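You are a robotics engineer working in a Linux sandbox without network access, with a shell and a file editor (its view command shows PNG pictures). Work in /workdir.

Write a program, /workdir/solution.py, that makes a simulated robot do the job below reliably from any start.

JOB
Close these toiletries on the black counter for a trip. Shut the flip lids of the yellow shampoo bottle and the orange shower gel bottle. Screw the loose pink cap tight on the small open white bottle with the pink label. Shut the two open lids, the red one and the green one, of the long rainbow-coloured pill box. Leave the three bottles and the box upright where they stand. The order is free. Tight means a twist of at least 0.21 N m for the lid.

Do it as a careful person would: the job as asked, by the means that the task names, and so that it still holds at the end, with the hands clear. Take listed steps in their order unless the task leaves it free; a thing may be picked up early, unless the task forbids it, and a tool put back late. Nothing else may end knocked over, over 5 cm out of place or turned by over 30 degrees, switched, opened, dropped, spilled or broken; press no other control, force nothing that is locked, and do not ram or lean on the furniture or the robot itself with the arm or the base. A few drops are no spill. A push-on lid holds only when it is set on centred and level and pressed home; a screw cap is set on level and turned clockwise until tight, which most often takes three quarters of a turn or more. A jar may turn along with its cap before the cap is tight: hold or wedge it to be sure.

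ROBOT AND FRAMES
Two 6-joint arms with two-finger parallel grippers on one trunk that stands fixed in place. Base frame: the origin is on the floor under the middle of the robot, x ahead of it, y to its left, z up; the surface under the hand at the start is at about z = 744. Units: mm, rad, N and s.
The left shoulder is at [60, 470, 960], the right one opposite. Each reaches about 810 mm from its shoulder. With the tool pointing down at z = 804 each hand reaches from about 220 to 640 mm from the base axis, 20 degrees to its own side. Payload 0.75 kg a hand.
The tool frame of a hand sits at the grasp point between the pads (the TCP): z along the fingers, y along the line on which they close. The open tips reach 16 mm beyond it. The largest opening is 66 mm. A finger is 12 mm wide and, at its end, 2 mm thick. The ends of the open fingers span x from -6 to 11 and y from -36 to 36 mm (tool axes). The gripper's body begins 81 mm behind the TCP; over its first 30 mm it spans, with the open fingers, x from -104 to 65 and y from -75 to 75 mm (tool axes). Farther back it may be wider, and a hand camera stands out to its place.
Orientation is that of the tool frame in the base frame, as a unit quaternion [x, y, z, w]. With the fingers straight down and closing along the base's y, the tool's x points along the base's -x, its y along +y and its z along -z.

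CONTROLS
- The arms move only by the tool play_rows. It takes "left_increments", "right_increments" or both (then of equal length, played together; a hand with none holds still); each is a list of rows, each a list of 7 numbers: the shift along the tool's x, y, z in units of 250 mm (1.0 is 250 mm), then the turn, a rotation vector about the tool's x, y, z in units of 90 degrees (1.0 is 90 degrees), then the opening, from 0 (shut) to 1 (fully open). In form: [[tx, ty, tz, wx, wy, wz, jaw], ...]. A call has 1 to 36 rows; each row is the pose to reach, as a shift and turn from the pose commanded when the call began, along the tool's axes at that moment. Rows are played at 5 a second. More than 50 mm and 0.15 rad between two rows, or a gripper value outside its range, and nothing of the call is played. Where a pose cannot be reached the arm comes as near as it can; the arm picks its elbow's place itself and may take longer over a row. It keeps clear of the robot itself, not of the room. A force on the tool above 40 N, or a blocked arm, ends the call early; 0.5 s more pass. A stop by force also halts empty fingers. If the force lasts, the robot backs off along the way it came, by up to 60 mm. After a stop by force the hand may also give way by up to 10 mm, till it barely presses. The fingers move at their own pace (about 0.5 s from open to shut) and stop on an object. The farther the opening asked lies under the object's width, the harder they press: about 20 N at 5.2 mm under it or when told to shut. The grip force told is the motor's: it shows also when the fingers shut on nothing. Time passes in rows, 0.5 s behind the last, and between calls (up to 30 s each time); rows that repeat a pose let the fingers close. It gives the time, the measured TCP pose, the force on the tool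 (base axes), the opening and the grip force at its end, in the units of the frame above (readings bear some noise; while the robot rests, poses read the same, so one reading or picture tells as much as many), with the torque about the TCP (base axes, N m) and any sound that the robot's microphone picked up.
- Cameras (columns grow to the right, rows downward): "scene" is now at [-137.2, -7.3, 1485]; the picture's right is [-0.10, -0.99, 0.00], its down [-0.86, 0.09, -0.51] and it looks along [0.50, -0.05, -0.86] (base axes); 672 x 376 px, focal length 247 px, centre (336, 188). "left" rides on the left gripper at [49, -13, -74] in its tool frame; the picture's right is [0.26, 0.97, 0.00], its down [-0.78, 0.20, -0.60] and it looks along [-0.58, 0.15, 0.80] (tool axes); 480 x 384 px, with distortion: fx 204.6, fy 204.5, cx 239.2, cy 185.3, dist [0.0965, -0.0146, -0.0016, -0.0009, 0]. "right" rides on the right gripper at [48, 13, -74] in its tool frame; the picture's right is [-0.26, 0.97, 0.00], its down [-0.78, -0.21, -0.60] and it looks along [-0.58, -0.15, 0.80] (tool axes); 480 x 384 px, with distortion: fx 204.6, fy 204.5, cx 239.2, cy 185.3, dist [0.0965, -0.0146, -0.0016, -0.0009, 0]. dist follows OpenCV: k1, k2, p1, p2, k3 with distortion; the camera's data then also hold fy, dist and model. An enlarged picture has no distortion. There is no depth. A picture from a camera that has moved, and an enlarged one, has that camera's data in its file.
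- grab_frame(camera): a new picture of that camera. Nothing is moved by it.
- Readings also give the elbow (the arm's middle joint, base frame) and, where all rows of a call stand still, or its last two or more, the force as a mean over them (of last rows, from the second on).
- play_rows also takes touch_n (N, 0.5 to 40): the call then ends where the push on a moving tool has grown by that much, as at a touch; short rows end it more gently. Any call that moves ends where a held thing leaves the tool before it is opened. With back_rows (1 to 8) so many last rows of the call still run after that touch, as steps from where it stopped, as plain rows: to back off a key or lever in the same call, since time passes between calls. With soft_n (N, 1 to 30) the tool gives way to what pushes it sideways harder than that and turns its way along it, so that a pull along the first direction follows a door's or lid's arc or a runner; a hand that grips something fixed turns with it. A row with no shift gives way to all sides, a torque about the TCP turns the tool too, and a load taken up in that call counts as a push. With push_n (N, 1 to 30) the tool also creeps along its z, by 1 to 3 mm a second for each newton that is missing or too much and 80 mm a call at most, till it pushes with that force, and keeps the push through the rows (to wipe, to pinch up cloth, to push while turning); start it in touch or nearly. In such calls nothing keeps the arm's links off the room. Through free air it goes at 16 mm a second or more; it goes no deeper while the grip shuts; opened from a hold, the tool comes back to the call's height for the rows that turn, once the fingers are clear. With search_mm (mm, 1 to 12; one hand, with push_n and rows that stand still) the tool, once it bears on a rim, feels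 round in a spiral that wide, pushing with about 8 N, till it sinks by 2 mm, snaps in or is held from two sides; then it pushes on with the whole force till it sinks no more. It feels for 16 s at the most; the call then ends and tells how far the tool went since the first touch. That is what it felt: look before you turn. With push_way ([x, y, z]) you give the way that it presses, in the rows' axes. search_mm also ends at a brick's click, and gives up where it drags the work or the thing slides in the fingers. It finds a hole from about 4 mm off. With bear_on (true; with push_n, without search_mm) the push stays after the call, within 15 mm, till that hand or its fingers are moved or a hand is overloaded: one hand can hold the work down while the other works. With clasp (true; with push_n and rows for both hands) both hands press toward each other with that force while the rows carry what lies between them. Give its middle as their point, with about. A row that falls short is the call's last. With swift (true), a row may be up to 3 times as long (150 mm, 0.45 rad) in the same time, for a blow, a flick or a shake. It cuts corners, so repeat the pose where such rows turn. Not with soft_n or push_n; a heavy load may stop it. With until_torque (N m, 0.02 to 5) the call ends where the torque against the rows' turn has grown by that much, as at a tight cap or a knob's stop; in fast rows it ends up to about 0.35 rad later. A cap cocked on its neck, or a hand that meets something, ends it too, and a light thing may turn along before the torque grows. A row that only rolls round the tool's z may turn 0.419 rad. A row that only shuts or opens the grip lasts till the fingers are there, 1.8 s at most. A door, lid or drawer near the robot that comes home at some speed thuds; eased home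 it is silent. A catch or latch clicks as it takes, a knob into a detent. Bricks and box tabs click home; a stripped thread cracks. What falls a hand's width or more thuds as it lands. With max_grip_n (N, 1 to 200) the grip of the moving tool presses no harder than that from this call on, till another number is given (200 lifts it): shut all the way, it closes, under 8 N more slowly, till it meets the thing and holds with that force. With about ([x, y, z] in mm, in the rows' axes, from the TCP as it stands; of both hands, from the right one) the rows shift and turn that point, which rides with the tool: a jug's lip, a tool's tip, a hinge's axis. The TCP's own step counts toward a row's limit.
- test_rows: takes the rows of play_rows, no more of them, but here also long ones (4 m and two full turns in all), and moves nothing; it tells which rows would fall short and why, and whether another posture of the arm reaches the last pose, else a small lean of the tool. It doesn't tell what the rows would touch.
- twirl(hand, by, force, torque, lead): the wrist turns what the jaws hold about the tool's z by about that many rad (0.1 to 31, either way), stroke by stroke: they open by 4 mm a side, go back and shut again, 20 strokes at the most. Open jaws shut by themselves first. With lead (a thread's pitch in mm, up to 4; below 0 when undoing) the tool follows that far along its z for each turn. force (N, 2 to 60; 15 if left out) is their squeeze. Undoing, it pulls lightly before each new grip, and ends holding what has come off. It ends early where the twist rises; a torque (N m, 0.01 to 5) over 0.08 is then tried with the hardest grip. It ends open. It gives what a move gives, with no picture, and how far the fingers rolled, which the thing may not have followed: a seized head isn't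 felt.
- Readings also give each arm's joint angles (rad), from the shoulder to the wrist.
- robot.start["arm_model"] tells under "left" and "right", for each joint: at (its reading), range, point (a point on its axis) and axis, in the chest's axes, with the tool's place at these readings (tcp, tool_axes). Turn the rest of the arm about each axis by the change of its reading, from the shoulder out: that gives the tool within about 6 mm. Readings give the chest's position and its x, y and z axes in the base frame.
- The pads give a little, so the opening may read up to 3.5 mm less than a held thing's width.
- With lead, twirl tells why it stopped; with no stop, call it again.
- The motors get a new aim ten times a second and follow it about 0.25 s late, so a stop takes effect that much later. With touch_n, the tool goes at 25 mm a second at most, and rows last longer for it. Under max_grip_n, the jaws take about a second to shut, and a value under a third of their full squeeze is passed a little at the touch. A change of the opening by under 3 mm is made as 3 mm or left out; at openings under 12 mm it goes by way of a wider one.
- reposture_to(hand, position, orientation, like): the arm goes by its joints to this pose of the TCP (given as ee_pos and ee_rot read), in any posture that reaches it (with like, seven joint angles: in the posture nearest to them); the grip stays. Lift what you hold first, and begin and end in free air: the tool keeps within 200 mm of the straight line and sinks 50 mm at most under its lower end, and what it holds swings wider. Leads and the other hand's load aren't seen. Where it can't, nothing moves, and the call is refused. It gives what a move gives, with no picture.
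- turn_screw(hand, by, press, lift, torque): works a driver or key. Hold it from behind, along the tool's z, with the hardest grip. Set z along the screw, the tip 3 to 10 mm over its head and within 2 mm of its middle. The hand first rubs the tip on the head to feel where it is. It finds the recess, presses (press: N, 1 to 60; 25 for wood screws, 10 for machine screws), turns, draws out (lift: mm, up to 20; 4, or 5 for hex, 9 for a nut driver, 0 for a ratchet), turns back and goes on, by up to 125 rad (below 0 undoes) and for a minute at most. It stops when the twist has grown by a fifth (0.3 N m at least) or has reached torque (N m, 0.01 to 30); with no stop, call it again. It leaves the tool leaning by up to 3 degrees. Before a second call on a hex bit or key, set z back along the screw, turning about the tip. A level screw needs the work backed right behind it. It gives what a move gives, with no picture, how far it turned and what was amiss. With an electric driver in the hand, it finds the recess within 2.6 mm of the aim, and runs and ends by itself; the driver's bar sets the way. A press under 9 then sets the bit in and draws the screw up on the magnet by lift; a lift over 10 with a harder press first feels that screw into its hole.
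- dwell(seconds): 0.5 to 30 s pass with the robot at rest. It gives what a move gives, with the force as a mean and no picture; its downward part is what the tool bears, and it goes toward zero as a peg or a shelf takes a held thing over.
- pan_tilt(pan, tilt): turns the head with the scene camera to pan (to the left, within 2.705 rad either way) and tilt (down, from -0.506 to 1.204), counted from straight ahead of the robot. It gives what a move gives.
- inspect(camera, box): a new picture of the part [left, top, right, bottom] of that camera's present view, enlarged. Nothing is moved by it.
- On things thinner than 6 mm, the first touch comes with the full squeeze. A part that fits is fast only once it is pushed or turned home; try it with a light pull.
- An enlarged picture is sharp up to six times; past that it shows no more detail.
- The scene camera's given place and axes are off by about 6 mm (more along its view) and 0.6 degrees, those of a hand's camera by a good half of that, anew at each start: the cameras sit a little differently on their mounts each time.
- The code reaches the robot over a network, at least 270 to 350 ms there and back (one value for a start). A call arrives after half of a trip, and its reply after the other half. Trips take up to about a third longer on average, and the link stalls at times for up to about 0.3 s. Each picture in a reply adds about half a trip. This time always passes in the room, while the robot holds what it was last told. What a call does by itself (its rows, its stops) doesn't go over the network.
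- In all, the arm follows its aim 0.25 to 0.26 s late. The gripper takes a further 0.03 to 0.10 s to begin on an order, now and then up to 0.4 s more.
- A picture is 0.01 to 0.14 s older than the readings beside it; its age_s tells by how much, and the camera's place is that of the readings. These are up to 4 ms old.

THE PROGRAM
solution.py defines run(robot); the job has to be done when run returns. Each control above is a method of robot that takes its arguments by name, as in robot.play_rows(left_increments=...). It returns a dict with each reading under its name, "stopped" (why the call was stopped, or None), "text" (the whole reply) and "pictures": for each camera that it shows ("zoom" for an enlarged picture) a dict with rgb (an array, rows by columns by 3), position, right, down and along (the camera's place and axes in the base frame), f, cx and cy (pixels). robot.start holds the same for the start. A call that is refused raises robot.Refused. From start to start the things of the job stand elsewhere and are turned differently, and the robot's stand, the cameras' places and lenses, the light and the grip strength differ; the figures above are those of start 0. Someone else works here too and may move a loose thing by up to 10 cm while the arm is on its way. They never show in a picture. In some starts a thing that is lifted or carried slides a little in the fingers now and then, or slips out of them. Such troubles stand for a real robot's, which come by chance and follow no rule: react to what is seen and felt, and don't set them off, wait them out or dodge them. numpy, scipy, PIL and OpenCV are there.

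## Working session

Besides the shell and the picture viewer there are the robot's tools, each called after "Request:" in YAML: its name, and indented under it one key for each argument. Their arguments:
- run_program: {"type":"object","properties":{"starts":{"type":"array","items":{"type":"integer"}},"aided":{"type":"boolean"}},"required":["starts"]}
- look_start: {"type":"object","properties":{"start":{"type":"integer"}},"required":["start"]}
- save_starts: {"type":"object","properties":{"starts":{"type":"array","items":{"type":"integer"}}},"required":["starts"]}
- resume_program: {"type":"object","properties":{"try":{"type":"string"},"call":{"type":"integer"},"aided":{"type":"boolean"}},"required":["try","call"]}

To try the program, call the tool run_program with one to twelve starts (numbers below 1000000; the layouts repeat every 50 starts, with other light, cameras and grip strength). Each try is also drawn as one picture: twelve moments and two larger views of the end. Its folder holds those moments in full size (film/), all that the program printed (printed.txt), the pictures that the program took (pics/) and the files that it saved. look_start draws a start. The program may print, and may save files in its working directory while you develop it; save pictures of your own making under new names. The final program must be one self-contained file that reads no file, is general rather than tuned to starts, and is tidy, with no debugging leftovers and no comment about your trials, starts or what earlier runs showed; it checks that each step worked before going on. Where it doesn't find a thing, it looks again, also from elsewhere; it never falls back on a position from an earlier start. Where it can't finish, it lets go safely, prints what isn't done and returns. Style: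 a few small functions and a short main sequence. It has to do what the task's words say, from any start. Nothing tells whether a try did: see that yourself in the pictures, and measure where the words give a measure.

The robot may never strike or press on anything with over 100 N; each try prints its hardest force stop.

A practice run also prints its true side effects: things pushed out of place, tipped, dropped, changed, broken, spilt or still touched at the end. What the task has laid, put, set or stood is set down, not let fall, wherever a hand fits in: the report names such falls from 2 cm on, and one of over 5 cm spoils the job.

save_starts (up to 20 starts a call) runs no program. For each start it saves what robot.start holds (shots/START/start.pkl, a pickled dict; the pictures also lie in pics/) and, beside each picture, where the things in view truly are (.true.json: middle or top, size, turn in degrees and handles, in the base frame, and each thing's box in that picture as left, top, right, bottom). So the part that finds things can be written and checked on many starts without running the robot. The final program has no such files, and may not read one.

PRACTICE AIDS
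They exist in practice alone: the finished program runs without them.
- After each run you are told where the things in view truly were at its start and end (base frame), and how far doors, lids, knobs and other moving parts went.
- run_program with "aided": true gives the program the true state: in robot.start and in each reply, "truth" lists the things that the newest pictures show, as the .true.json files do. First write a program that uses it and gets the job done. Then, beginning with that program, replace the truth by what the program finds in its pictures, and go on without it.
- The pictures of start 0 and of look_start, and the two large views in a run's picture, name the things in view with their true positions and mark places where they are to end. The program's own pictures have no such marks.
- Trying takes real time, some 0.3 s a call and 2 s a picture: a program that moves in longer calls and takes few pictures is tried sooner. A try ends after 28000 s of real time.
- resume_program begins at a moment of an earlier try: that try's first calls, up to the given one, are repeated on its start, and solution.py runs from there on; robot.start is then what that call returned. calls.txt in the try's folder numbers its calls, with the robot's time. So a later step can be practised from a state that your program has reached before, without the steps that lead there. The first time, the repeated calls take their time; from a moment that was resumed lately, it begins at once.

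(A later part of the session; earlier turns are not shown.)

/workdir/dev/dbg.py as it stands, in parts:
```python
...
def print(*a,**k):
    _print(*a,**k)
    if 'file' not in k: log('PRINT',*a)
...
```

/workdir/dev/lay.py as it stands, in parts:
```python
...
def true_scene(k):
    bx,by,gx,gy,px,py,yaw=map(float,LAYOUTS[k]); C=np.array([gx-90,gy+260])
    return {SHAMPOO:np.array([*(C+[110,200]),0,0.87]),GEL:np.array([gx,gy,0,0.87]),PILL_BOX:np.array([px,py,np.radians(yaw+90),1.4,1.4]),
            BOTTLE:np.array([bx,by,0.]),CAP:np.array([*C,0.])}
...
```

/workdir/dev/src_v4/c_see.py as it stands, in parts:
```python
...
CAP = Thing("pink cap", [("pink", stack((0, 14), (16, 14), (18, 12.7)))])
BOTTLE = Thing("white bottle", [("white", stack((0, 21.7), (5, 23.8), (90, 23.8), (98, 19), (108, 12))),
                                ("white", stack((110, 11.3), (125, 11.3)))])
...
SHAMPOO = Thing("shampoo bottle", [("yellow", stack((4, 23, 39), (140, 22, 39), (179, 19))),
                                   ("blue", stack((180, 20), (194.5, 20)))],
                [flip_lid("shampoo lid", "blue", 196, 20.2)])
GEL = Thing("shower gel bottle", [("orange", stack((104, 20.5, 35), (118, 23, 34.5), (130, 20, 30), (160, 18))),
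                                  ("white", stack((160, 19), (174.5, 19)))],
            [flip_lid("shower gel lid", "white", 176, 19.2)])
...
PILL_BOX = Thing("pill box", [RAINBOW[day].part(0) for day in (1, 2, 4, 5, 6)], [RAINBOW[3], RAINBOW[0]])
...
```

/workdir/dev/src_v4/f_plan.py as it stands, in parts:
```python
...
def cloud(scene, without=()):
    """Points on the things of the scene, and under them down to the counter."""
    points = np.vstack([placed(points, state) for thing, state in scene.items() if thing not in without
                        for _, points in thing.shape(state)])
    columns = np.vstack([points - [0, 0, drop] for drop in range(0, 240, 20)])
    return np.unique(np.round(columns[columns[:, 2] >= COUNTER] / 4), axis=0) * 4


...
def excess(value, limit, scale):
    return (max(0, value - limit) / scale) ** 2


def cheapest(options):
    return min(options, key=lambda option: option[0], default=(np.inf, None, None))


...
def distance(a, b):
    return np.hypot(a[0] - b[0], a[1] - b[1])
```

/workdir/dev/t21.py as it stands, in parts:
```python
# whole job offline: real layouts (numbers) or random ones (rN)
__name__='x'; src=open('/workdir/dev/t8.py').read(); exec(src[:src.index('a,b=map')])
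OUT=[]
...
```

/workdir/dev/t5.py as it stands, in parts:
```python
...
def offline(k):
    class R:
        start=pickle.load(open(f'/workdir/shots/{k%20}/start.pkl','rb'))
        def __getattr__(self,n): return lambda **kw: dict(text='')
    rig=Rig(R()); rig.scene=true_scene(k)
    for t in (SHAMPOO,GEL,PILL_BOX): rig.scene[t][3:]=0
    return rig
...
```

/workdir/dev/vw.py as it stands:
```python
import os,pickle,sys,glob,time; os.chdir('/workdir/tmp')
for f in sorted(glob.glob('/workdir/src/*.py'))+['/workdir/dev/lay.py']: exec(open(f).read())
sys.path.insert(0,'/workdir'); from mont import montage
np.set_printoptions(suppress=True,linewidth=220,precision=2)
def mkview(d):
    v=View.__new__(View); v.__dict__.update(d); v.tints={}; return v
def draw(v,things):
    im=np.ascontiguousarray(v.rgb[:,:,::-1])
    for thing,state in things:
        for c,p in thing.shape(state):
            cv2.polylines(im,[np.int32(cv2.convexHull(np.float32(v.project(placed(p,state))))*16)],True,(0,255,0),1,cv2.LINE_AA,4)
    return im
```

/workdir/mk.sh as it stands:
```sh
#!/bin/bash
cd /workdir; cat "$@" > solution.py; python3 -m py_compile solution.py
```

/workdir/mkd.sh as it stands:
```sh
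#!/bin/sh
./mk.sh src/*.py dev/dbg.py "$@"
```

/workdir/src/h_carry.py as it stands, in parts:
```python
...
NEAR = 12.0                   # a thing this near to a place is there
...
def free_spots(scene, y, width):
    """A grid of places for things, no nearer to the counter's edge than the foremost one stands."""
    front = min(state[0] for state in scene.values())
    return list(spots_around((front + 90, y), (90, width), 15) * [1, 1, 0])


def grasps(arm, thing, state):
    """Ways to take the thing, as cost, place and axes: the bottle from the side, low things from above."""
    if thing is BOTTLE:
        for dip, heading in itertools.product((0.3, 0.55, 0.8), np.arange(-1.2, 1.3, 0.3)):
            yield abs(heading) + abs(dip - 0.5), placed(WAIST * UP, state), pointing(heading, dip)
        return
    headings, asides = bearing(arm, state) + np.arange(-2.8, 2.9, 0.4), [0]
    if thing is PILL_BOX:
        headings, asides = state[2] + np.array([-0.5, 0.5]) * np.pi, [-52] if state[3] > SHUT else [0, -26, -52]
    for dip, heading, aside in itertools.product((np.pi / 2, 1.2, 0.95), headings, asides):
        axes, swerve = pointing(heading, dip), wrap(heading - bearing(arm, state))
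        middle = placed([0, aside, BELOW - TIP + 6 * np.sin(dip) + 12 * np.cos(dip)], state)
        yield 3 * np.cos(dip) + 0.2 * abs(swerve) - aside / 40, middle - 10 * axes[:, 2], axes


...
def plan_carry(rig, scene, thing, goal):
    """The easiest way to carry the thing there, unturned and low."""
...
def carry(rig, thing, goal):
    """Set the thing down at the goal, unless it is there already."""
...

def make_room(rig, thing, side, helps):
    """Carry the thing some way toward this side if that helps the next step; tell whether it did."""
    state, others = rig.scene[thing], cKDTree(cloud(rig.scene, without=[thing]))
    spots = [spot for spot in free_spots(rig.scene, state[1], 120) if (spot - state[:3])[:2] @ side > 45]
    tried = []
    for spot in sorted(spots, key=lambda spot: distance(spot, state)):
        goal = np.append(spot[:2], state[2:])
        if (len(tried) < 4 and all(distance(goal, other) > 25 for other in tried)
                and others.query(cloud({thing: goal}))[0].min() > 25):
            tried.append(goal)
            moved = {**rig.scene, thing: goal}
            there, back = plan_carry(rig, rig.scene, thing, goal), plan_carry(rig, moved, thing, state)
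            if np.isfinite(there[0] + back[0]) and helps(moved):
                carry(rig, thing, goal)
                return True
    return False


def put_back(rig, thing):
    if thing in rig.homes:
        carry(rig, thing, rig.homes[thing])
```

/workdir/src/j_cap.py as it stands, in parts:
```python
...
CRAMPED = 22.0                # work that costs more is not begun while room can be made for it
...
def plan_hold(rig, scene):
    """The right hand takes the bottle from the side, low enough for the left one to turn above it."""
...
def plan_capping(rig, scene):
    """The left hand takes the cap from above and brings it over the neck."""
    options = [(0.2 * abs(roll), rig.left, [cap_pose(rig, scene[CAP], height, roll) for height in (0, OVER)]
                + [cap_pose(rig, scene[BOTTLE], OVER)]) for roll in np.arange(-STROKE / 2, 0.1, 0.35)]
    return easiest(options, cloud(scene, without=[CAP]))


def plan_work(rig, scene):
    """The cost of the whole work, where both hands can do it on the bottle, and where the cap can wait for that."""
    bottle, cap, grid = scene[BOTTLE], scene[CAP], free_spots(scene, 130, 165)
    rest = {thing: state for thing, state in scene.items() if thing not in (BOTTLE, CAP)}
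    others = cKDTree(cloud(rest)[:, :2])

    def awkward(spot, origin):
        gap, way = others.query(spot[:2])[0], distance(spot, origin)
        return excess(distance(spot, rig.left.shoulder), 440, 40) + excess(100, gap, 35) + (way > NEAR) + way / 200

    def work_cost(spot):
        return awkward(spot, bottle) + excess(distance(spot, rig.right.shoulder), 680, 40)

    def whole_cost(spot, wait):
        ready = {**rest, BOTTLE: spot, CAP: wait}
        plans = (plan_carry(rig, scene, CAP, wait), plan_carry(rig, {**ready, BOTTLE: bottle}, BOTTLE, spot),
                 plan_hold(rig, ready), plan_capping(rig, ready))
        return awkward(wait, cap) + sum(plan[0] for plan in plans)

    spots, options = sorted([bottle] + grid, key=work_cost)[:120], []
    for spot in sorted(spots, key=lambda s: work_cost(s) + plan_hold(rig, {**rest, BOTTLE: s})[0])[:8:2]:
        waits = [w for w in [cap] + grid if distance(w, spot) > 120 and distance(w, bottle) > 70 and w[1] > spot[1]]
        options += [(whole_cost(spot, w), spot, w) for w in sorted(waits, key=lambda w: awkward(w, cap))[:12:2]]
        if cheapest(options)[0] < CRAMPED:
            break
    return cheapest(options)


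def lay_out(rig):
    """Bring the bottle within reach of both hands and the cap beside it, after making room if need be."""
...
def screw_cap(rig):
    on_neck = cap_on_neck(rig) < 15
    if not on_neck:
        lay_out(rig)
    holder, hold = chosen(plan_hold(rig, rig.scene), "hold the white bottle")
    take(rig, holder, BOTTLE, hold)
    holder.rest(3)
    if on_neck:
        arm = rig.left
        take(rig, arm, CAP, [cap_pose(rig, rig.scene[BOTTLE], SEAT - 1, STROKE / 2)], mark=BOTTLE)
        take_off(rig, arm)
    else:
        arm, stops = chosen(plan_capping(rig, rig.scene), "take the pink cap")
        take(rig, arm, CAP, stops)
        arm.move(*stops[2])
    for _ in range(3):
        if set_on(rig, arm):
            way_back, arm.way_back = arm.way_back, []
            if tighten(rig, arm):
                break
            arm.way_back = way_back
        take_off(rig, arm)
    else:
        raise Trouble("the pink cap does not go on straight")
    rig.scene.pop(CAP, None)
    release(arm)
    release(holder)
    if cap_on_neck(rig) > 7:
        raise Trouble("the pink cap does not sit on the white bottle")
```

```bash
cd /workdir && cat dev/t5.py | head -50; grep -n "27" dev/lay.py | head; ls runs | grep -E "start27$"; grep -E "PLAN|WORK|CARRY|PRINT" runs/025_start27/log.txt | head -20
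```

```text
exec(open('/workdir/dev/vw.py').read())
np.set_printoptions(precision=1)
def offline(k):
    class R:
        start=pickle.load(open(f'/workdir/shots/{k%20}/start.pkl','rb'))
        def __getattr__(self,n): return lambda **kw: dict(text='')
    rig=Rig(R()); rig.scene=true_scene(k)
    for t in (SHAMPOO,GEL,PILL_BOX): rig.scene[t][3:]=0
    return rig
def desc(plan):
    c,arm,stops=plan
    if arm is None: return str(c)
    R=stops[0][1]
    return '%s h%d d%d c%.1f'%(arm.name[0],np.degrees(np.arctan2(*(R[1::-1,2] if R[2,2]>-.99 else -R[1::-1,0]))),np.degrees(np.arcsin(-R[2,2])),c)
if __name__=='__main__':
  for k in map(int,sys.argv[1:]) if sys.argv[1:] else range(20):
    rig=offline(k); t0=time.process_time(); home=rig.scene[BOTTLE]; C=rig.scene[CAP]
    try: spot,wait=work_places(rig)
    except Trouble as e: print(k,e); continue
    out=[k,'B',home[:2],'C',C[:2],'W',spot[:2],'dL %d dR %d'%(distance(spot,rig.left.shoulder),distance(spot,rig.right.shoulder))]
    out+=['wait',wait[:2],desc(plan_carry(rig,rig.scene,CAP,wait))]; rig.scene[CAP]=wait
    out+=['| carry',desc(plan_carry(rig,rig.scene,BOTTLE,spot))]; rig.scene[BOTTLE]=spot
    h=plan_hold(rig,rig.scene)
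    out+=['| hold',desc(h),int(h[2][0][0][2]-744),'| cap',desc(plan_capping(rig,rig.scene))]
    print(*out,'%.0fs'%(time.process_time()-t0))
1:LAYOUTS=[[408.0, -47.0, 430.0, -170.0, 297.0, -98.0, 99.0], [491.0, 8.0, 430.0, -220.0, 327.0, -61.0, -143.0], [408.0, 74.0, 380.0, -170.0, 334.0, -48.0, -29.0], [480.0, 189.0, 430.0, -170.0, 313.0, -123.0, -65.0], [496.0, -65.0, 480.0, -220.0, 383.0, -197.0, -83.0], [469.0, 64.0, 480.0, -170.0, 364.0, -156.0, 52.0], [513.0, 23.0, 430.0, -220.0, 314.0, -208.0, -126.0], [423.0, 77.0, 480.0, -120.0, 397.0, -117.0, 108.0], [262.0, 23.0, 380.0, -170.0, 296.0, -156.0, 74.0], [496.0, 69.0, 430.0, -170.0, 352.0, -141.0, 82.0], [509.0, 180.0, 430.0, -120.0, 333.0, -67.0, -120.0], [481.0, 49.0, 430.0, -170.0, 350.0, -30.0, -29.0], [475.0, -17.0, 430.0, -170.0, 328.0, -87.0, -94.0], [446.0, -43.0, 430.0, -170.0, 318.0, -95.0, -120.0], [406.0, -55.0, 430.0, -170.0, 272.0, -44.0, 89.0], [448.0, 57.0, 380.0, -170.0, 267.0, -205.0, -78.0], [381.0, 71.0, 380.0, -170.0, 271.0, -153.0, 80.0], [450.0, -75.0, 430.0, -170.0, 311.0, -171.0, 45.0], [485.0, 96.0, 480.0, -220.0, 337.0, -184.0, -100.0], [431.0, 109.0, 380.0, -220.0, 246.0, -237.0, 96.0]]
3:LAYOUTS+=[[356,182,380,-170,257,-44,110],[446,106,480,-170,462,-2,-179],[461,117,430,-170,364,-27,169],[427,139,430,-170,338,-210,-83],[439,-49,430,-220,315,-219,89],
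4: [415,160,480,-170,396,-31,72],[485,38,430,-170,416,-43,-12],[495,231,430,-120,321,6,39],[408,27,430,-120,341,-83,-91],[483,85,430,-220,310,-217,79]]
025_start27
029_start27
   PLAN reach the shampoo lid left z [0.0, -0.0, -1.0] x [-0.94, 0.33, -0.0] cost 2.7 q [0.3, 0.2, 1.5, -0.0, 1.4, -0.0]
   PLAN reach the shower gel lid right z [0.18, 0.17, -0.97] x [-0.69, -0.68, -0.25] cost 5.4 q [0.8, 0.4, 1.3, -0.0, 1.2, -0.1]
   PLAN reach the red pill box lid left z [0.12, -0.22, -0.97] x [-0.47, 0.85, -0.25] cost 4.5 q [1.0, 0.6, 1.6, -0.0, 0.7, -0.1]
   PLAN reach the green pill box lid left z [0.27, -0.4, -0.88] x [-0.78, 0.45, -0.44] cost 7.1 q [0.9, 0.6, 1.5, 0.0, 0.4, 0.3]
   PLAN carry the pink cap left z [0.0, -0.0, -1.0] x [-0.89, 0.46, -0.0] cost 2.2 q [0.9, 0.6, 1.8, -0.0, 0.8, 0.4]
   PLAN carry the white bottle left z [0.67, 0.21, -0.72] x [-0.69, -0.21, -0.7] cost 1.8 q [0.8, 0.6, 1.8, -1.2, 0.7, 2.0]
   PLAN hold the white bottle right z [0.4, 0.91, -0.1] x [-0.04, -0.09, -1.0] cost 3.5 q [1.2, 1.0, 1.4, -0.1, -0.7, -0.1]
   PLAN take the pink cap left z [0.0, -0.0, -1.0] x [-0.82, 0.57, -0.0] cost 1.9 q [0.6, 0.4, 2.2, -0.0, 0.5, -0.0]
PRINT Starting the step over: the pink cap has slid in the fingers.
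   PLAN hold the white bottle right z [0.4, 0.91, -0.1] x [-0.04, -0.09, -1.0] cost 3.5 q [1.2, 1.0, 1.4, -0.1, -0.7, -0.1]
   PLAN take the pink cap left z [0.0, -0.0, -1.0] x [-0.82, 0.58, -0.0] cost 1.1 q [0.6, 0.4, 2.2, -0.0, 0.5, -0.0]
   PLAN carry the white bottle left z [0.67, 0.21, -0.72] x [-0.69, -0.21, -0.7] cost 1.8 q [1.2, 0.5, 2.0, -1.1, 0.9, 2.3]
PRINT Everything is shut.
```

```bash
cd /workdir && cat dev/lay.py | cut -c1-400 | sed -n 2,30p; grep -n "def true_scene" -A14 dev/vw.py; grep -E "PLAN|PRINT|LOC" runs/029_start27/log.txt | cut -c1-160 | head -30; grep -vE "^(call|CALL)" runs/025_start27/log.txt | grep -iE "bottle|cap" | head -30 | cut -c1-170
```

```text
LAYOUTS+=[[429,40,430,-120,335,-40,-72],[466,20,480,-170,370,-94,106],[382,152,380,-170,305,-75,-177],[470,-69,430,-170,294,-194,84],[474,-110,430,-220,331,-97,-12],[478,238,430,-120,376,-5,19],[463,0,480,-170,372,-91,93],[484,208,430,-120,403,-15,-14],[401,-50,430,-170,305,-89,100],[553,76,480,-170,459,-55,152]]
LAYOUTS+=[[356,182,380,-170,257,-44,110],[446,106,480,-170,462,-2,-179],[461,117,430,-170,364,-27,169],[427,139,430,-170,338,-210,-83],[439,-49,430,-220,315,-219,89],
 [415,160,480,-170,396,-31,72],[485,38,430,-170,416,-43,-12],[495,231,430,-120,321,6,39],[408,27,430,-120,341,-83,-91],[483,85,430,-220,310,-217,79]]

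def true_scene(k):
    bx,by,gx,gy,px,py,yaw=map(float,LAYOUTS[k]); C=np.array([gx-90,gy+260])
    return {SHAMPOO:np.array([*(C+[110,200]),0,0.87]),GEL:np.array([gx,gy,0,0.87]),PILL_BOX:np.array([px,py,np.radians(yaw+90),1.4,1.4]),
            BOTTLE:np.array([bx,by,0.]),CAP:np.array([*C,0.])}
def which(truth):
    c=[t['centre'][:2] for t in truth]
    return max(range(20),key=lambda k:(LAYOUTS[k][:2] in c)+(LAYOUTS[k][4:6] in c))
   PLAN reach the shampoo lid left z [0.0, -0.0, -1.0] x [-0.95, 0.33, -0.0] cost 2.7 q [0.3, 0.2, 1.5, -0.0, 1.4, -0.0]
   PLAN reach the shower gel lid right z [0.18, 0.17, -0.97] x [-0.69, -0.68, -0.25] cost 5.4 q [0.8, 0.4, 1.3, -0.0, 1.2, -0.1]
   PLAN reach the green pill box lid left z [0.12, -0.46, -0.88] x [-0.22, 0.85, -0.48] cost 7.0 q [0.9, 0.6, 1.5, 0.4, 0.5, -0.8]
   PLAN reach the red pill box lid left z [0.12, -0.22, -0.97] x [-0.47, 0.85, -0.25] cost 4.6 q [1.0, 0.6, 1.6, -0.0, 0.7, -0.1]
   PLAN carry the pink cap left z [0.0, -0.0, -1.0] x [-0.89, 0.46, -0.0] cost 1.1 q [0.9, 0.6, 1.8, -0.0, 0.7, 0.4]
   PLAN carry the white bottle left z [0.67, 0.21, -0.72] x [-0.69, -0.21, -0.7] cost 0.8 q [0.8, 0.6, 1.8, -1.2, 0.7, 2.0]
PRINT Starting the step over: the white bottle has slid in the fingers.
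   PLAN carry the white bottle left z [0.7, 0.0, -0.72] x [-0.72, -0.0, -0.7] cost 0.3 q [1.1, 0.4, 2.2, -1.4, 0.7, 2.3]
   PLAN hold the white bottle right z [0.39, 0.91, -0.1] x [-0.04, -0.09, -1.0] cost 3.1 q [1.2, 1.0, 1.4, -0.1, -0.7, -0.1]
   PLAN take the pink cap left z [0.0, -0.0, -1.0] x [-0.43, -0.9, 0.0] cost 1.5 q [0.6, 0.4, 2.2, -0.0, 0.5, 1.7]
   PLAN carry the white bottle left z [0.67, 0.21, -0.72] x [-0.69, -0.21, -0.7] cost 0.8 q [1.2, 0.5, 2.0, -1.1, 0.9, 2.3]
PRINT Starting the step over: the white bottle has slid in the fingers.
   PLAN carry the white bottle left z [0.67, 0.21, -0.72] x [-0.69, -0.21, -0.7] cost 0.8 q [1.2, 0.5, 2.0, -1.1, 0.9, 2.3]
PRINT Starting the step over: the white bottle has slid in the fingers.
   PLAN carry the white bottle left z [0.81, 0.25, -0.52] x [-0.5, -0.15, -0.85] cost 0.4 q [1.2, 0.6, 2.0, -1.3, 1.1, 2.5]
PRINT Everything is shut.
    058 sight shampoo bottle [441.9 339.6] [-361   50] [0.44, 0.42, 0.38]
    064 sight shower gel bottle [ 425.2 -117.3] [ 3 49] [0.65, 0.31, 0.45]
    076 sight white bottle [476.6 209.1]  [0.34, 0.47, 0.37]
    082 sight pink cap [333.6 140.6]  [0.59, 0.6, 0.43]
    088 sight shampoo bottle [441.2 339.9] [-361   49] [0.5, 0.42, 0.36]
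    092 confirm shampoo bottle [441.2 339.7] [-361   49] [0.49, 0.52, 0.42]
    098 confirm shampoo bottle [442.7 340.2] [-361   49] [0.53, 0.64, 0.38]
    111 sight shampoo bottle [442.1 339.6] [-361   -5] [0.47, 0.38, 0.4]
    117 sight shower gel bottle [ 425.9 -117.6] [ 1 49] [0.66, 0.34, 0.5]
    121 confirm shower gel bottle [ 425.8 -117.9] [ 1 49] [0.64, 0.34, 0.47]
    127 confirm shower gel bottle [ 426.9 -118. ] [ 1 49] [0.63, 0.32, 0.58]
    140 sight shower gel bottle [ 426.1 -117.5] [ 1 -2] [0.61, 0.1, 0.39]
    208 sight white bottle [478.3 209.2]  [0.32, 0.31, 0.36]
    cap_near off [-0.7 14.1  8.5]
    211 air pink cap [477.6 223.3]  [0.12, -0.0, 0.0]
    214 sight pink cap [335.7 140.4]  [0.67, 0.18, 0.59]
    217 sight pink cap [335.2 140.2]  [0.63, 0.23, 0.61]
   PLAN carry the pink cap left z [0.0, -0.0, -1.0] x [-0.89, 0.46, -0.0] cost 2.2 q [0.9, 0.6, 1.8, -0.0, 0.8, 0.4]
    221 confirm pink cap [335.6 140.6]  [0.58, 0.61, 0.62]
    227 confirm pink cap [335.9 140.5]  [0.53, 0.63, 0.4]
    250 sight pink cap [334.1 297.4]  [0.68, 0.0]
    259 sight pink cap [334.1 297.7]  [0.65, 0.52, 0.0]
    264 sight white bottle [478.5 209.2]  [0.31, 0.34, 0.27]
   PLAN carry the white bottle left z [0.67, 0.21, -0.72] x [-0.69, -0.21, -0.7] cost 1.8 q [0.8, 0.6, 1.8, -1.2, 0.7, 2.0]
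    267 confirm white bottle [479.  209.1]  [0.34, 0.39]
    273 confirm white bottle [478.8 208.6]  [0.09, 0.29, 0.26]
    292 sight white bottle [335.5 161.6]  [0.41, 0.33, 0.26]
   PLAN hold the white bottle right z [0.4, 0.91, -0.1] x [-0.04, -0.09, -1.0] cost 3.5 q [1.2, 1.0, 1.4, -0.1, -0.7, -0.1]
    295 confirm white bottle [335.7 162.3]  [0.44, 0.43]
    301 confirm white bottle [335.6 161.8]  [0.39, 0.4, 0.01]
```

```bash
cd /workdir && cat > dev/t22.py <<'E'
# components of plan_work
__name__='x'; src=open('/workdir/dev/t8.py').read(); exec(src[:src.index('a,b=map')])
k=int(sys.argv[1]); rig=offline(k%20); scene=rig.scene=true_scene(k)
for t in (SHAMPOO,GEL,PILL_BOX): scene[t][3:]=0
print({t.name:v[:3] for t,v in scene.items()})
bottle, cap, grid = scene[BOTTLE], scene[CAP], free_spots(scene, 130, 165)
rest = {thing: state for thing, state in scene.items() if thing not in (BOTTLE, CAP)}
others = cKDTree(cloud(rest)[:, :2])
def awkward(spot, origin):
    gap, way = others.query(spot[:2])[0], distance(spot, origin)
    return excess(distance(spot, rig.left.shoulder), 440, 40) + excess(100, gap, 35) + (way > NEAR) + way / 200
def work_cost(spot):
    return awkward(spot, bottle) + excess(distance(spot, rig.right.shoulder), 680, 40)
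spots=sorted([bottle] + grid, key=work_cost)[:120]
for spot in sorted(spots, key=lambda s: work_cost(s) + plan_hold(rig, {**rest, BOTTLE: s})[0])[:8:2]:
    waits = [w for w in [cap] + grid if distance(w, spot) > 120 and distance(w, bottle) > 70 and w[1] > spot[1]]
    for wait in sorted(waits, key=lambda w: awkward(w, cap))[:12:2]:
        ready = {**rest, BOTTLE: spot, CAP: wait}
        plans = (plan_carry(rig, scene, CAP, wait), plan_carry(rig, {**ready, BOTTLE: bottle}, BOTTLE, spot),
                 plan_hold(rig, ready), plan_capping(rig, ready))
        print(spot[:2],wait[:2],np.array([p[0] for p in plans]),round(awkward(wait,cap),1))
E
OMP_NUM_THREADS=1 python3 dev/t22.py 27
```

```text
{'shampoo bottle': array([450., 340.,   0.]), 'shower gel bottle': array([ 430., -120.,    0.]), 'pill box': array([403. , -15. ,   1.3]), 'white bottle': array([484., 208.,   0.]), 'pink cap': array([340., 140.,   0.])}
[355. 190.] [520. 280.] [inf 0.4 5.  inf] 5.5
[355. 190.] [520. 295.] [inf 0.4 5.  inf] 5.7
[355. 190.] [505. 295.] [inf 0.4 5.  inf] 6.1
[355. 190.] [415. 295.] [inf 0.4 5.  inf] 6.7
[355. 190.] [490. 295.] [inf 0.4 5.  inf] 6.7
[355. 190.] [475. 295.] [inf 0.4 5.  inf] 8.1
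[340. 190.] [400. 295.] [7.2 0.7 6.4 inf] 5.3
[340. 190.] [505. 280.] [inf 0.7 6.4 inf] 5.5
[340. 190.] [490. 280.] [inf 0.7 6.4 inf] 6.0
[340. 190.] [430. 280.] [inf 0.7 6.4 inf] 6.5
[340. 190.] [415. 295.] [inf 0.7 6.4 inf] 6.7
[340. 190.] [490. 295.] [inf 0.7 6.4 inf] 6.7
[370. 190.] [520. 280.] [inf 0.4 6.4 inf] 5.5
[370. 190.] [520. 295.] [inf 0.4 6.4 inf] 5.7
[370. 190.] [505. 295.] [inf 0.4 6.4 inf] 6.1
[370. 190.] [460. 280.] [inf 0.4 6.4 inf] 6.7
[370. 190.] [475. 295.] [inf 0.4 6.4 inf] 8.1
[370. 190.] [460. 295.] [inf 0.4 6.4 inf] 8.6
[340. 205.] [520. 280.] [inf 0.7 7.  inf] 5.5
[340. 205.] [520. 295.] [inf 0.7 7.  inf] 5.7
[340. 205.] [505. 295.] [inf 0.7 7.  inf] 6.1
[340. 205.] [460. 280.] [inf 0.7 7.  inf] 6.7
[340. 205.] [445. 280.] [inf 0.7 7.  inf] 7.1
[340. 205.] [430. 295.] [inf 0.7 7.  inf] 8.4
```

```bash
cd /workdir && python3 - <<'E'
p='src/h_carry.py'; s=open(p).read()
old=s[s.index("def make_room"):s.index("def put_back")]
new='''def make_room(rig, thing, side, helps):
    """Carry the thing some way toward this side if that helps the next step; tell whether it did."""
    state, others = rig.scene[thing], cKDTree(cloud(rig.scene, without=[thing]))
    goals = [np.append(spot[:2], state[2:]) for spot in free_spots(rig.scene, state[1], 120)]
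    goals = [g for g in goals if (g - state)[:2] @ side > 45 and others.query(cloud({thing: g}))[0].min() > 25]
    for goal in best_apart(goals, lambda goal: distance(goal, state), 4):
        moved = {**rig.scene, thing: goal}
        there, back = plan_carry(rig, rig.scene, thing, goal), plan_carry(rig, moved, thing, state)
        if np.isfinite(there[0] + back[0]) and helps(moved):
            carry(rig, thing, goal)
            return True
    return False


'''
s=s.replace(old,new)
s=s.replace('''def grasps(arm''','''def best_apart(spots, cost, count):
    """So many of the spots, the cheapest first, with some room between them."""
    kept = []
    for spot in sorted(spots, key=cost):
        if all(distance(spot, other) > 25 for other in kept):
            kept.append(spot)
    return kept[:count]


def grasps(arm''')
open(p,'w').write(s)
p='src/j_cap.py'; s=open(p).read()
old=s[s.index("    spots, options = sorted([bottle]"):s.index("        if cheapest(options)[0] < CRAMPED")]
new='''    spots, options = sorted([bottle] + grid, key=work_cost)[:120], []
    for spot in best_apart(spots, lambda s: work_cost(s) + plan_hold(rig, {**rest, BOTTLE: s})[0], 6):
        waits = [w for w in [cap] + grid if distance(w, spot) > 120 and distance(w, bottle) > 70 and w[1] > spot[1]]
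        options += [(whole_cost(spot, w), spot, w) for w in best_apart(waits, lambda w: awkward(w, cap), 6)]
'''
s=s.replace(old,new); open(p,'w').write(s)
E
./mkd.sh; (LIDS=no OMP_NUM_THREADS=1 timeout 570 python3 dev/t21.py 27 35 $(seq 0 19) > tmp/o1.txt 2>&1 &) ; LIDS=no OMP_NUM_THREADS=1 timeout 570 python3 dev/t21.py $(seq 20 26) $(seq 28 34) $(seq 36 39); sleep 2; cat tmp/o1.txt
```

```text
20 cap>[485 220] c2.2 bottle>[365 190] c0.6 hold 7.9 capping 4.0 bottle>[429  40] c0.6  21s
21 cap>[385 280] c2.6 bottle>[370 160] c0.7 hold 2.7 capping 1.6 bottle>[466  20] c0.7  27s
22 cap>[290 280] c3.2 bottle>[290 145] c0.8 hold 0.5 capping 2.1 bottle>[382 152] c0.8  38s
23 cap>[294 220] c0.2 bottle>[309 100] c3.3 hold 0.3 capping 0.7 bottle>[470 -69] c3.3  36s
24 cap>[331 280] c2.0 bottle>[331 115] c5.7 hold 0.6 capping 1.1 bottle>[ 474 -110] c5.7  38s
25 cap>[355 295] c2.3 bottle>[340 175] c1.8 hold 3.2 capping 4.1 bottle>[478 238] c1.8  21s
26 cap>[372 280] c1.2 bottle>[372 145] c0.8 hold 2.0 capping 0.9 bottle>[463   0] c0.8  27s
28 cap>[320 250] c0.4 bottle>[380 145] c1.5 hold 2.7 capping 1.1 bottle>[401 -50] c1.5  38s
29 cap>[390 265] c2.2 bottle>[390 130] c0.8 hold 1.7 capping 2.0 bottle>[553  76] c0.8  23s
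30 cap>[272 295] c6.9 hold 3.2 capping 2.1  38s
31 cap>[390 280] c3.7 bottle>[390 145] c0.1 hold 2.5 capping 2.7 bottle>[446 106] c0.1  15s
32 cap>[340 295] c2.5 bottle>[370 175] c0.1 hold 3.8 capping 2.2 bottle>[461 117] c0.1  30s
33 cap>[338 250] c2.3 bottle>[338 115] c0.3 hold 0.4 capping 1.9 bottle>[427 139] c0.3  34s
34 cap>[330 220] c1.6 bottle>[315 100] c2.4 hold 0.3 capping 1.1 bottle>[439 -49] c2.3  46s
36 cap>[340 280] c2.1 bottle>[340 145] c0.9 hold 2.1 capping 2.7 bottle>[485  38] c0.9  37s
37 cap>[336 295] c0.7 bottle>[321 175] c1.7 hold 7.2 capping 1.2 bottle>[495 231] c1.7  24s
38 cap>[460 190] c0.5 bottle>[340 175] c0.6 hold 3.5 capping 1.1 bottle>[408  27] c0.6  28s
27 cap>[340 280] c0.7 bottle>[355 160] c0.4 hold 8.3 capping 1.5 bottle>[484 208] c0.4  25s
35 bottle>[465 160] c0.1 cap>[390 280] c7.9 bottle>[390 145] c0.1 hold 3.1 capping 2.7 bottle>[415 160] c0.1  41s
0 cap>[297 220] c0.4 bottle>[387 130] c1.4 hold 2.1 capping 1.4 bottle>[408 -47] c1.4  40s
1 cap>[327 280] c2.7 bottle>[327 145] c2.0 hold 1.4 capping 0.8 bottle>[491   8] c2.0  32s
2 cap>[290 280] c2.0 bottle>[380 160] c0.2 hold 3.3 capping 2.2 bottle>[408  74] c0.2  36s
3 cap>[328 280] c0.9 bottle>[313 160] c3.3 hold 1.3 capping 1.1 bottle>[480 189] c3.3  38s
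4 cap>[383 280] c2.5 bottle>[383 115] c3.1 hold 0.8 capping 2.1 bottle>[496 -65] c3.1  34s
5 cap>[379 265] c2.3 bottle>[364 115] c0.3 hold 0.6 capping 1.1 bottle>[469  64] c0.3  29s
6 cap>[314 235] c1.2 bottle>[329 115] c2.0 hold 0.3 capping 0.5 bottle>[513  23] c2.0  43s
7 cap>[390 280] c2.9 bottle>[390 130] c0.2 hold 1.6 capping 1.8 bottle>[423  77] c0.2  23s
8 cap>[277 250] c3.1 bottle>[262 130] c5.2 hold 0.3 capping 0.8 bottle>[262  23] c5.2  53s
9 cap>[340 250] c0.9 bottle>[340 115] c0.5 hold 1.0 capping 2.2 bottle>[496  69] c0.5  36s
10 cap>[333 295] c0.6 bottle>[333 145] c0.7 hold 1.4 capping 0.7 bottle>[509 180] c0.7  30s
11 cap>[340 295] c2.5 bottle>[385 175] c0.3 hold 5.1 capping 2.2 bottle>[481  49] c0.3  28s
12 cap>[343 295] c2.6 bottle>[328 175] c2.2 hold 3.2 capping 2.9 bottle>[475 -17] c2.2  35s
```

```bash
cd /workdir && python3 - <<'E'
import glob
# uniform joins: every part but the first starts with two blank lines, none ends with one
for i,p in enumerate(sorted(glob.glob('src/*.py'))):
    s=open(p).read().strip('\n')+'\n'
    open(p,'w').write(('\n\n' if i else '')+s)
p='src/j_cap.py'; s=open(p).read()
s=s.replace('''    if not on_neck:
        lay_out(rig)
''','''    if on_neck:
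        rig.scene.pop(CAP, None)
    else:
        lay_out(rig)
''')
open(p,'w').write(s)
E
./mk.sh src/*.py; awk 'length>120{print FILENAME": "FNR": "length}' solution.py; python3 -m pyflakes solution.py 2>&1 | head; python3 - <<'E'
import ast,re
s=open('/workdir/solution.py').read(); t=ast.parse(s)
names=[n.name for n in ast.walk(t) if isinstance(n,(ast.FunctionDef,ast.ClassDef))]+[x.id for n in t.body if isinstance(n,ast.Assign) for x in n.targets if isinstance(x,ast.Name)]
print([n for n in names if len(re.findall(r'\b'+n+r'\b',s))<2])
print(sorted([(n.end_lineno-n.lineno+1,n.name) for n in ast.walk(t) if isinstance(n,ast.FunctionDef)])[-8:])
E
wc -l solution.py; cat tmp/o1.txt | tail -8; cat dev/dbg.py; ./mkd.sh
```

```text
python3.13: No module named pyflakes
['run']
[(18, 'hanging'), (18, 'locate'), (18, 'match'), (20, 'learn'), (20, 'shut_lid'), (22, 'strain'), (26, 'plan_work'), (31, 'screw_cap')]
1274 solution.py
5 cap>[379 265] c2.3 bottle>[364 115] c0.3 hold 0.6 capping 1.1 bottle>[469  64] c0.3  29s
6 cap>[314 235] c1.2 bottle>[329 115] c2.0 hold 0.3 capping 0.5 bottle>[513  23] c2.0  43s
7 cap>[390 280] c2.9 bottle>[390 130] c0.2 hold 1.6 capping 1.8 bottle>[423  77] c0.2  23s
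8 cap>[277 250] c3.1 bottle>[262 130] c5.2 hold 0.3 capping 0.8 bottle>[262  23] c5.2  53s
9 cap>[340 250] c0.9 bottle>[340 115] c0.5 hold 1.0 capping 2.2 bottle>[496  69] c0.5  36s
10 cap>[333 295] c0.6 bottle>[333 145] c0.7 hold 1.4 capping 0.7 bottle>[509 180] c0.7  30s
11 cap>[340 295] c2.5 bottle>[385 175] c0.3 hold 5.1 capping 2.2 bottle>[481  49] c0.3  28s
12 cap>[343 295] c2.6 bottle>[328 175] c2.2 hold 3.2 capping 2.9 bottle>[475 -17] c2.2  35s
import pickle, time
np.set_printoptions(suppress=True,linewidth=200,precision=1)
LOG=open('log.txt','w')
def log(*a): print(*a,file=LOG); LOG.flush()
_call=Rig.call
def truths(r):
    return {t['name']+(str(i) if t['name']=='flip' else ''):t for i,t in enumerate(r.get('truth',[]))}
def _dbg_call(self, control, **kw):
    r=_call(self,control,**kw); self.n=getattr(self,'n',0)+1
    extra=[l for l in r['text'].split('\n') if l.strip() and not l.startswith(('clock','left_','right_','chest','head pan','left joints allow','right joints allow','stops so far'))]
    if r['stopped']: extra=[l for l in extra if r['stopped'].strip() not in l]
    if control in ('grab_frame','inspect'):
        extra=[l for l in extra if 'heard' in l]
        if extra: log('#%d'%self.n,control,extra)
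        for k,t in truths(r).items():
            if not k.startswith('flip'):
                old=self.__dict__.setdefault('tr',{}).get(k)
                new=[*t['centre'],t.get('yaw') or 0,t.get('tilt') or 0]
                if old is not None and np.linalg.norm(np.subtract(old,new))>0.9: log('   TRUTH',k,new,t.get('now',''))
                self.tr[k]=new
        return r
    side=kw.get('hand') or ('left' if 'left_increments' in kw else 'right' if 'right_increments' in kw else None)
    if side and hasattr(self,'eyes'):
        a=getattr(self,side); p,R=a.pose()
        n=len(kw.get(side+'_increments',[]))
        w=getattr(a,'want',None); a.want=None
        log('#%d %.1f %s%s %s'%(self.n,r['clock'],control[:5],n or '',side[0]),p,'' if w is None else 'err %s %.1f'%(p-w[0],np.degrees(np.linalg.norm(turn_between(R,w[1])))),'tilt %.1f'%np.degrees(np.arccos(-R[2,2])),'F',np.array(r[side+'_force']),'Mz',r[side+'_moment'][2],'w',r[side+'_width'],'g',r[side+'_grip_force'],'q6 %.2f'%a.joints[5],{k:v for k,v in kw.items() if k not in ('hand','position','orientation','like','push_way') and 'incr' not in k} or '',' | '.join(extra), (r['stopped'] or '')[:110])
    return r
Rig.call=_dbg_call
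_follow=Arm.follow
def _dbg_follow(self,path):
    self.want=self.pose(path[-1]) if len(path)<=36 else None
    return _follow(self,path)
Arm.follow=_dbg_follow
_learn=Rig.learn
def _dbg_learn(self,arm):
    n=len(self.sightings); before=arm.pose()[0]; t=time.process_time(); _learn(self,arm)
    if len(self.sightings)>n:
        _,q,v,px,m=self.sightings[-1]
        if n>=12: log('   learn',arm.name,'tcp shift',arm.pose()[0]-before,'rms %.2f'%np.sqrt(np.mean((v.project(self.head.true_points(m))-px)**2)),'%.1fs'%(time.process_time()-t))
    else: log('   learn',arm.name,'not located')
Rig.learn=_dbg_learn
def plain(v): return dict(rgb=v.rgb,place=v.place,axes=v.axes,focal=v.focal,centre=v.centre,lens=v.lens)
def show(rig,what,views,things):
    ims=[]
    for v in views:
        im=np.ascontiguousarray(v.rgb[:,:,::-1])
        for parts in things:
            for c,p in parts:
                cv2.polylines(im,[np.int32(cv2.convexHull(np.float32(v.project(p)))*16)],True,(0,255,0),1,cv2.LINE_AA,4)
        ims.append(np.pad(im,((0,384-im.shape[0]),(0,0),(0,0))))
    if ims: cv2.imwrite('v_%03d_%s.jpg'%(rig.n,what),np.hstack(ims))
    pickle.dump(dict(views=[plain(v) for v in views],left=rig.left.pose(),right=rig.right.pose(),scene={t.name:s for t,s in rig.scene.items()}),open('p_%03d_%s.pkl'%(rig.n,what),'wb'))
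_views=Rig.views
def _dbg_views(self,points):
    self.last=_views(self,points); return self.last
Rig.views=_dbg_views
def note(rig,what,thing,state):
    fits=[round(float(outline_fit(v,thing,state,1.5)),2) for v in rig.last]
    log('    %03d %s %s'%(rig.n,what,thing.name),state[:2],np.degrees(state[2:]).round().astype(int) if thing.lids else '',fits)
    show(rig,what+'_'+thing.name.split()[0],rig.last,[[(c,placed(p,state)) for c,p in thing.shape(state)]])
_sight=sight
def sight(rig,thing):
    r=_sight(rig,thing); note(rig,'sight',thing,r[0]); return r
_confirm=confirm
def confirm(rig,thing):
    try: return _confirm(rig,thing)
    finally: note(rig,'confirm',thing,rig.scene[thing])
_chosen=chosen
def chosen(option,purpose):
    arm,stops=_chosen(option,purpose)
    if not isinstance(arm,Arm): log('   WORK',*option); return arm,stops
    R=stops[0][1]
    log('   PLAN',purpose,arm.name,'z',R[:,2].round(2).tolist(),'x',R[:,0].round(2).tolist(),'cost %.1f'%option[0],'q',arm.solve(*stops[0]).round(1).tolist())
    return arm,stops
_cap_near=cap_near
def cap_near(rig,guess):
    p,s=_cap_near(rig,guess); t=CAP.raised(p[2]-COUNTER); st=np.array([p[0],p[1],0])
    log('    cap_near off',p-guess); note(rig,'air',t,st); return p,s
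def peek(rig,what,spot):
    v=rig.views(placed(block((-35,35),(-35,35),(95,165)),spot)); show(rig,what,v,[])
_print=print
def print(*a,**k):
    _print(*a,**k)
    if 'file' not in k: log('PRINT',*a)
_survey=survey
def survey(rig):
    _survey(rig)
    log('   SURVEY',{t.name.split()[0]:round(float(fit(rig.area,t,s,4)),2) for t,s in rig.scene.items()})
def _dbg_views(self,points):
    self.last=_views(self,points)
    if points is AREA: self.area=self.last
    return self.last
Rig.views=_dbg_views
_twist_home=twist_home
def twist_home(arm):
    t=_twist_home(arm); log('   TWIST %.2f at %.2f'%(t,arm.wound)); return t
_aim_cap=aim_cap
def aim_cap(rig,arm):
    global refine
    old=refine; got=[]
    def refine(views,thing,state):
        r=old(views,thing,state); got.append((views[0],thing,r,state)); return r
    try: return _aim_cap(rig,arm)
    finally:
        refine=old
        log('   AIM',*['%s off %s fit %.2f;'%(t.name,r[0][:2]-s[:2],r[1]) for v,t,r,s in got])
        show(rig,'aim',[g[0] for g in got],[[(k,placed(q,r[0])) for k,q in t.parts] for v,t,r,s in got])
_set_on=set_on
def set_on(rig,arm):
    n=rig.n; r=_set_on(rig,arm); log('   SETON',r,'searched' if 'search' in rig.lastkw else 'direct','rim %.1f'%(arm.pose()[0][2]-BELOW-COUNTER)); return r
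_call2=Rig.call
def _dbg_call2(self,control,**kw):
    self.lastkw=' '.join(kw); return _call2(self,control,**kw)
Rig.call=_dbg_call2
_hanging=hanging
def hanging(rig,grip):
    t0=time.process_time(); slide,lean,foot=_hanging(rig,grip)
    t=BOTTLE.raised(foot[2]-COUNTER,lean); st=foot*[1,1,0]
    log('   HANG slide %.1f lean %.1f foot'%(slide,np.degrees(np.arccos(lean[2,2]))),foot,'mid',foot+66.5*lean[:,2],'%.1fs'%(time.process_time()-t0)); note(rig,'hang',t,st)
    return slide,lean,foot
```

Request:
run_program:
  starts: [85,79,77]

```text
start 85: the program ran to its end; ended at 734 s after 495 calls; force stops 0; side effects: none; picture: runs/032_start85/film.png
truly, at the start (base frame, mm): junior shampoo bottle flip lid middle [510.0, 290.0, 958.0], turned to 50.0 degrees (shut 0.0, open 150.0); shower gel bottle flip lid middle [490.0, -170.0, 938.0], turned to 50.0 degrees (shut 0.0, open 150.0); polish remover bottle middle [415.0, 160.0, 810.0], turned 96.0 degrees; flip middle [355.0, -100.0, 789.0], turned to 80.0 degrees (shut 0.0, open 125.0); flip middle [379.0, -26.0, 789.0], turned to 80.0 degrees (shut 0.0, open 125.0); flip middle [381.0, -81.0, 768.0], turned to -0.0 degrees (shut 0.0, open 125.0); shower gel bottle middle [480.0, -170.0, 832.0], turned -90.0 degrees; flip middle [389.0, -56.0, 768.0], turned to -0.0 degrees (shut 0.0, open 125.0); flip middle [405.0, -7.0, 768.0], turned to -0.0 degrees (shut 0.0, open 125.0); pill box middle [396.0, -31.0, 755.0], turned 72.0 degrees; flip middle [413.0, 18.0, 768.0], turned to -0.0 degrees (shut 0.0, open 125.0); flip middle [420.0, 43.0, 768.0], turned to -0.0 degrees (shut 0.0, open 125.0); lid middle [390.0, 90.0, 753.0], turned -90.0 degrees
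truly, at the end (base frame, mm): junior shampoo bottle flip lid middle [500.0, 290.0, 944.0], turned to -0.0 degrees (shut 0.0, open 150.0); shower gel bottle flip lid middle [480.0, -170.0, 924.0], turned to -0.0 degrees (shut 0.0, open 150.0); polish remover bottle middle [415.0, 159.0, 810.0], turned 88.0 degrees; flip middle [377.0, -102.0, 768.0], turned to -0.0 degrees (shut 0.0, open 125.0); flip middle [400.0, -28.0, 768.0], turned to -0.0 degrees (shut 0.0, open 125.0); lid middle [415.0, 159.0, 872.0], turned 70.0 degrees; junior shampoo bottle middle [500.0, 290.0, 841.0], turned -90.0 degrees; shower gel bottle middle [480.0, -170.0, 832.0], turned -90.0 degrees; spare pump head middle [622.0, 449.0, 895.0], slid to -0.0 (shut 0.0, open 11.0)
truly, parts that move: junior shampoo bottle flip lid turns from 0 (shut) to 150 (open) degrees: 50 at the start, -0 to 50 on the way, -0 at the end; shower gel bottle flip lid turns from 0 (shut) to 150 (open) degrees: 50 at the start, -0 to 50 on the way, -0 at the end; flip turns from 0 (shut) to 125 (open) degrees: 80 at the start, 80 to 80 on the way, 80 at the end; flip turns from 0 (shut) to 125 (open) degrees: 80 at the start, -0 to 80 on the way, -0 at the end; flip turns from 0 (shut) to 125 (open) degrees: -0 at the start, -0 to -0 on the way, -0 at the end; flip turns from 0 (shut) to 125 (open) degrees: -0 at the start, -0 to -0 on the way, -0 at the end; flip turns from 0 (shut) to 125 (open) degrees: -0 at the start, -0 to -0 on the way, -0 at the end; flip turns from 0 (shut) to 125 (open) degrees: -0 at the start, -0 to -0 on the way, -0 at the end
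Everything is shut.

start 79: the program ran to its end; ended at 769 s after 539 calls; force stops 0; side effects: none; picture: runs/032_start79/film.png
truly, at the start (base frame, mm): junior shampoo bottle flip lid middle [510.0, 290.0, 958.0], turned to 50.0 degrees (shut 0.0, open 150.0); shower gel bottle flip lid middle [490.0, -170.0, 938.0], turned to 50.0 degrees (shut 0.0, open 150.0); polish remover bottle middle [553.0, 76.0, 810.0], turned -15.0 degrees; flip middle [519.0, -108.0, 789.0], turned to 80.0 degrees (shut 0.0, open 125.0); flip middle [451.0, -71.0, 789.0], turned to 80.0 degrees (shut 0.0, open 125.0); shower gel bottle middle [480.0, -170.0, 832.0], turned -90.0 degrees; flip middle [391.0, -18.0, 768.0], turned to -0.0 degrees (shut 0.0, open 125.0); flip middle [414.0, -30.0, 768.0], turned to -0.0 degrees (shut 0.0, open 125.0); flip middle [436.0, -42.0, 768.0], turned to -0.0 degrees (shut 0.0, open 125.0); flip middle [482.0, -66.0, 768.0], turned to -0.0 degrees (shut 0.0, open 125.0); pill box middle [459.0, -55.0, 755.0], turned 152.0 degrees; flip middle [505.0, -79.0, 768.0], turned to -0.0 degrees (shut 0.0, open 125.0); lid middle [390.0, 90.0, 753.0], turned -90.0 degrees
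truly, at the end (base frame, mm): junior shampoo bottle flip lid middle [500.0, 290.0, 944.0], turned to -0.0 degrees (shut 0.0, open 150.0); shower gel bottle flip lid middle [479.0, -170.0, 924.0], turned to -0.0 degrees (shut 0.0, open 150.0); polish remover bottle middle [554.0, 75.0, 810.0], turned -20.0 degrees; flip middle [530.0, -89.0, 768.0], turned to -0.0 degrees (shut 0.0, open 125.0); flip middle [460.0, -55.0, 768.0], turned to -0.0 degrees (shut 0.0, open 125.0); junior shampoo bottle middle [500.0, 290.0, 841.0], turned -90.0 degrees; shower gel bottle middle [480.0, -170.0, 832.0], turned -90.0 degrees; spare pump head middle [622.0, 449.0, 895.0], slid to -0.0 (shut 0.0, open 11.0)
truly, parts that move: junior shampoo bottle flip lid turns from 0 (shut) to 150 (open) degrees: 50 at the start, -0 to 50 on the way, -0 at the end; shower gel bottle flip lid turns from 0 (shut) to 150 (open) degrees: 50 at the start, -0 to 50 on the way, -0 at the end; flip turns from 0 (shut) to 125 (open) degrees: 80 at the start, 80 to 80 on the way, 80 at the end; flip turns from 0 (shut) to 125 (open) degrees: 80 at the start, -0 to 80 on the way, -0 at the end; flip turns from 0 (shut) to 125 (open) degrees: -0 at the start, -0 to -0 on the way, -0 at the end; flip turns from 0 (shut) to 125 (open) degrees: -0 at the start, -0 to -0 on the way, -0 at the end; flip turns from 0 (shut) to 125 (open) degrees: -0 at the start, -0 to -0 on the way, -0 at the end; flip turns from 0 (shut) to 125 (open) degrees: -0 at the start, -0 to -0 on the way, -0 at the end
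Everything is shut.

start 77: the program ran to its end; ended at 706 s after 472 calls; force stops 0; side effects: none; picture: runs/032_start77/film.png
truly, at the start (base frame, mm): junior shampoo bottle flip lid middle [460.0, 340.0, 958.0], turned to 50.0 degrees (shut 0.0, open 150.0); shower gel bottle flip lid middle [440.0, -120.0, 938.0], turned to 50.0 degrees (shut 0.0, open 150.0); polish remover bottle middle [484.0, 208.0, 810.0], turned -58.0 degrees; flip middle [331.0, 21.0, 789.0], turned to 80.0 degrees (shut 0.0, open 125.0); flip middle [407.0, 2.0, 789.0], turned to 80.0 degrees (shut 0.0, open 125.0); shower gel bottle middle [430.0, -120.0, 832.0], turned -90.0 degrees; flip middle [352.0, -4.0, 768.0], turned to -0.0 degrees (shut 0.0, open 125.0); flip middle [378.0, -10.0, 768.0], turned to -0.0 degrees (shut 0.0, open 125.0); flip middle [428.0, -22.0, 768.0], turned to -0.0 degrees (shut 0.0, open 125.0); pill box middle [403.0, -15.0, 755.0], turned -14.0 degrees; flip middle [453.0, -28.0, 768.0], turned to -0.0 degrees (shut 0.0, open 125.0); junior shampoo bottle middle [450.0, 340.0, 841.0], turned -90.0 degrees; flip middle [479.0, -34.0, 768.0], turned to -0.0 degrees (shut 0.0, open 125.0); lid middle [340.0, 140.0, 753.0], turned -90.0 degrees; sponge middle [580.0, -90.0, 760.0]
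truly, at the end (base frame, mm): junior shampoo bottle flip lid middle [450.0, 340.0, 944.0], turned to -0.0 degrees (shut 0.0, open 150.0); shower gel bottle flip lid middle [430.0, -120.0, 924.0], turned to -0.0 degrees (shut 0.0, open 150.0); polish remover bottle middle [485.0, 208.0, 810.0], turned -64.0 degrees; flip middle [331.0, -4.0, 768.0], turned to -0.0 degrees (shut 0.0, open 125.0); flip middle [407.0, -22.0, 768.0], turned to -0.0 degrees (shut 0.0, open 125.0); junior shampoo bottle middle [450.0, 340.0, 841.0], turned -90.0 degrees; lid middle [485.0, 208.0, 872.0], turned 150.0 degrees; spare pump head middle [572.0, 499.0, 895.0], slid to -0.0 (shut 0.0, open 11.0); shower gel bottle middle [430.0, -120.0, 832.0], turned -90.0 degrees; spare pump middle [580.0, 500.0, 813.0], turned -82.0 degrees
truly, parts that move: junior shampoo bottle flip lid turns from 0 (shut) to 150 (open) degrees: 50 at the start, -0 to 50 on the way, -0 at the end; shower gel bottle flip lid turns from 0 (shut) to 150 (open) degrees: 50 at the start, -0 to 50 on the way, -0 at the end; flip turns from 0 (shut) to 125 (open) degrees: 80 at the start, 80 to 80 on the way, 80 at the end; flip turns from 0 (shut) to 125 (open) degrees: 80 at the start, -0 to 80 on the way, -0 at the end; flip turns from 0 (shut) to 125 (open) degrees: -0 at the start, -0 to -0 on the way, -0 at the end; flip turns from 0 (shut) to 125 (open) degrees: -0 at the start, -0 to -0 on the way, -0 at the end; flip turns from 0 (shut) to 125 (open) degrees: -0 at the start, -0 to -0 on the way, -0 at the end; flip turns from 0 (shut) to 125 (open) degrees: -0 at the start, -0 to -0 on the way, -0 at the end
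Everything is shut.
```

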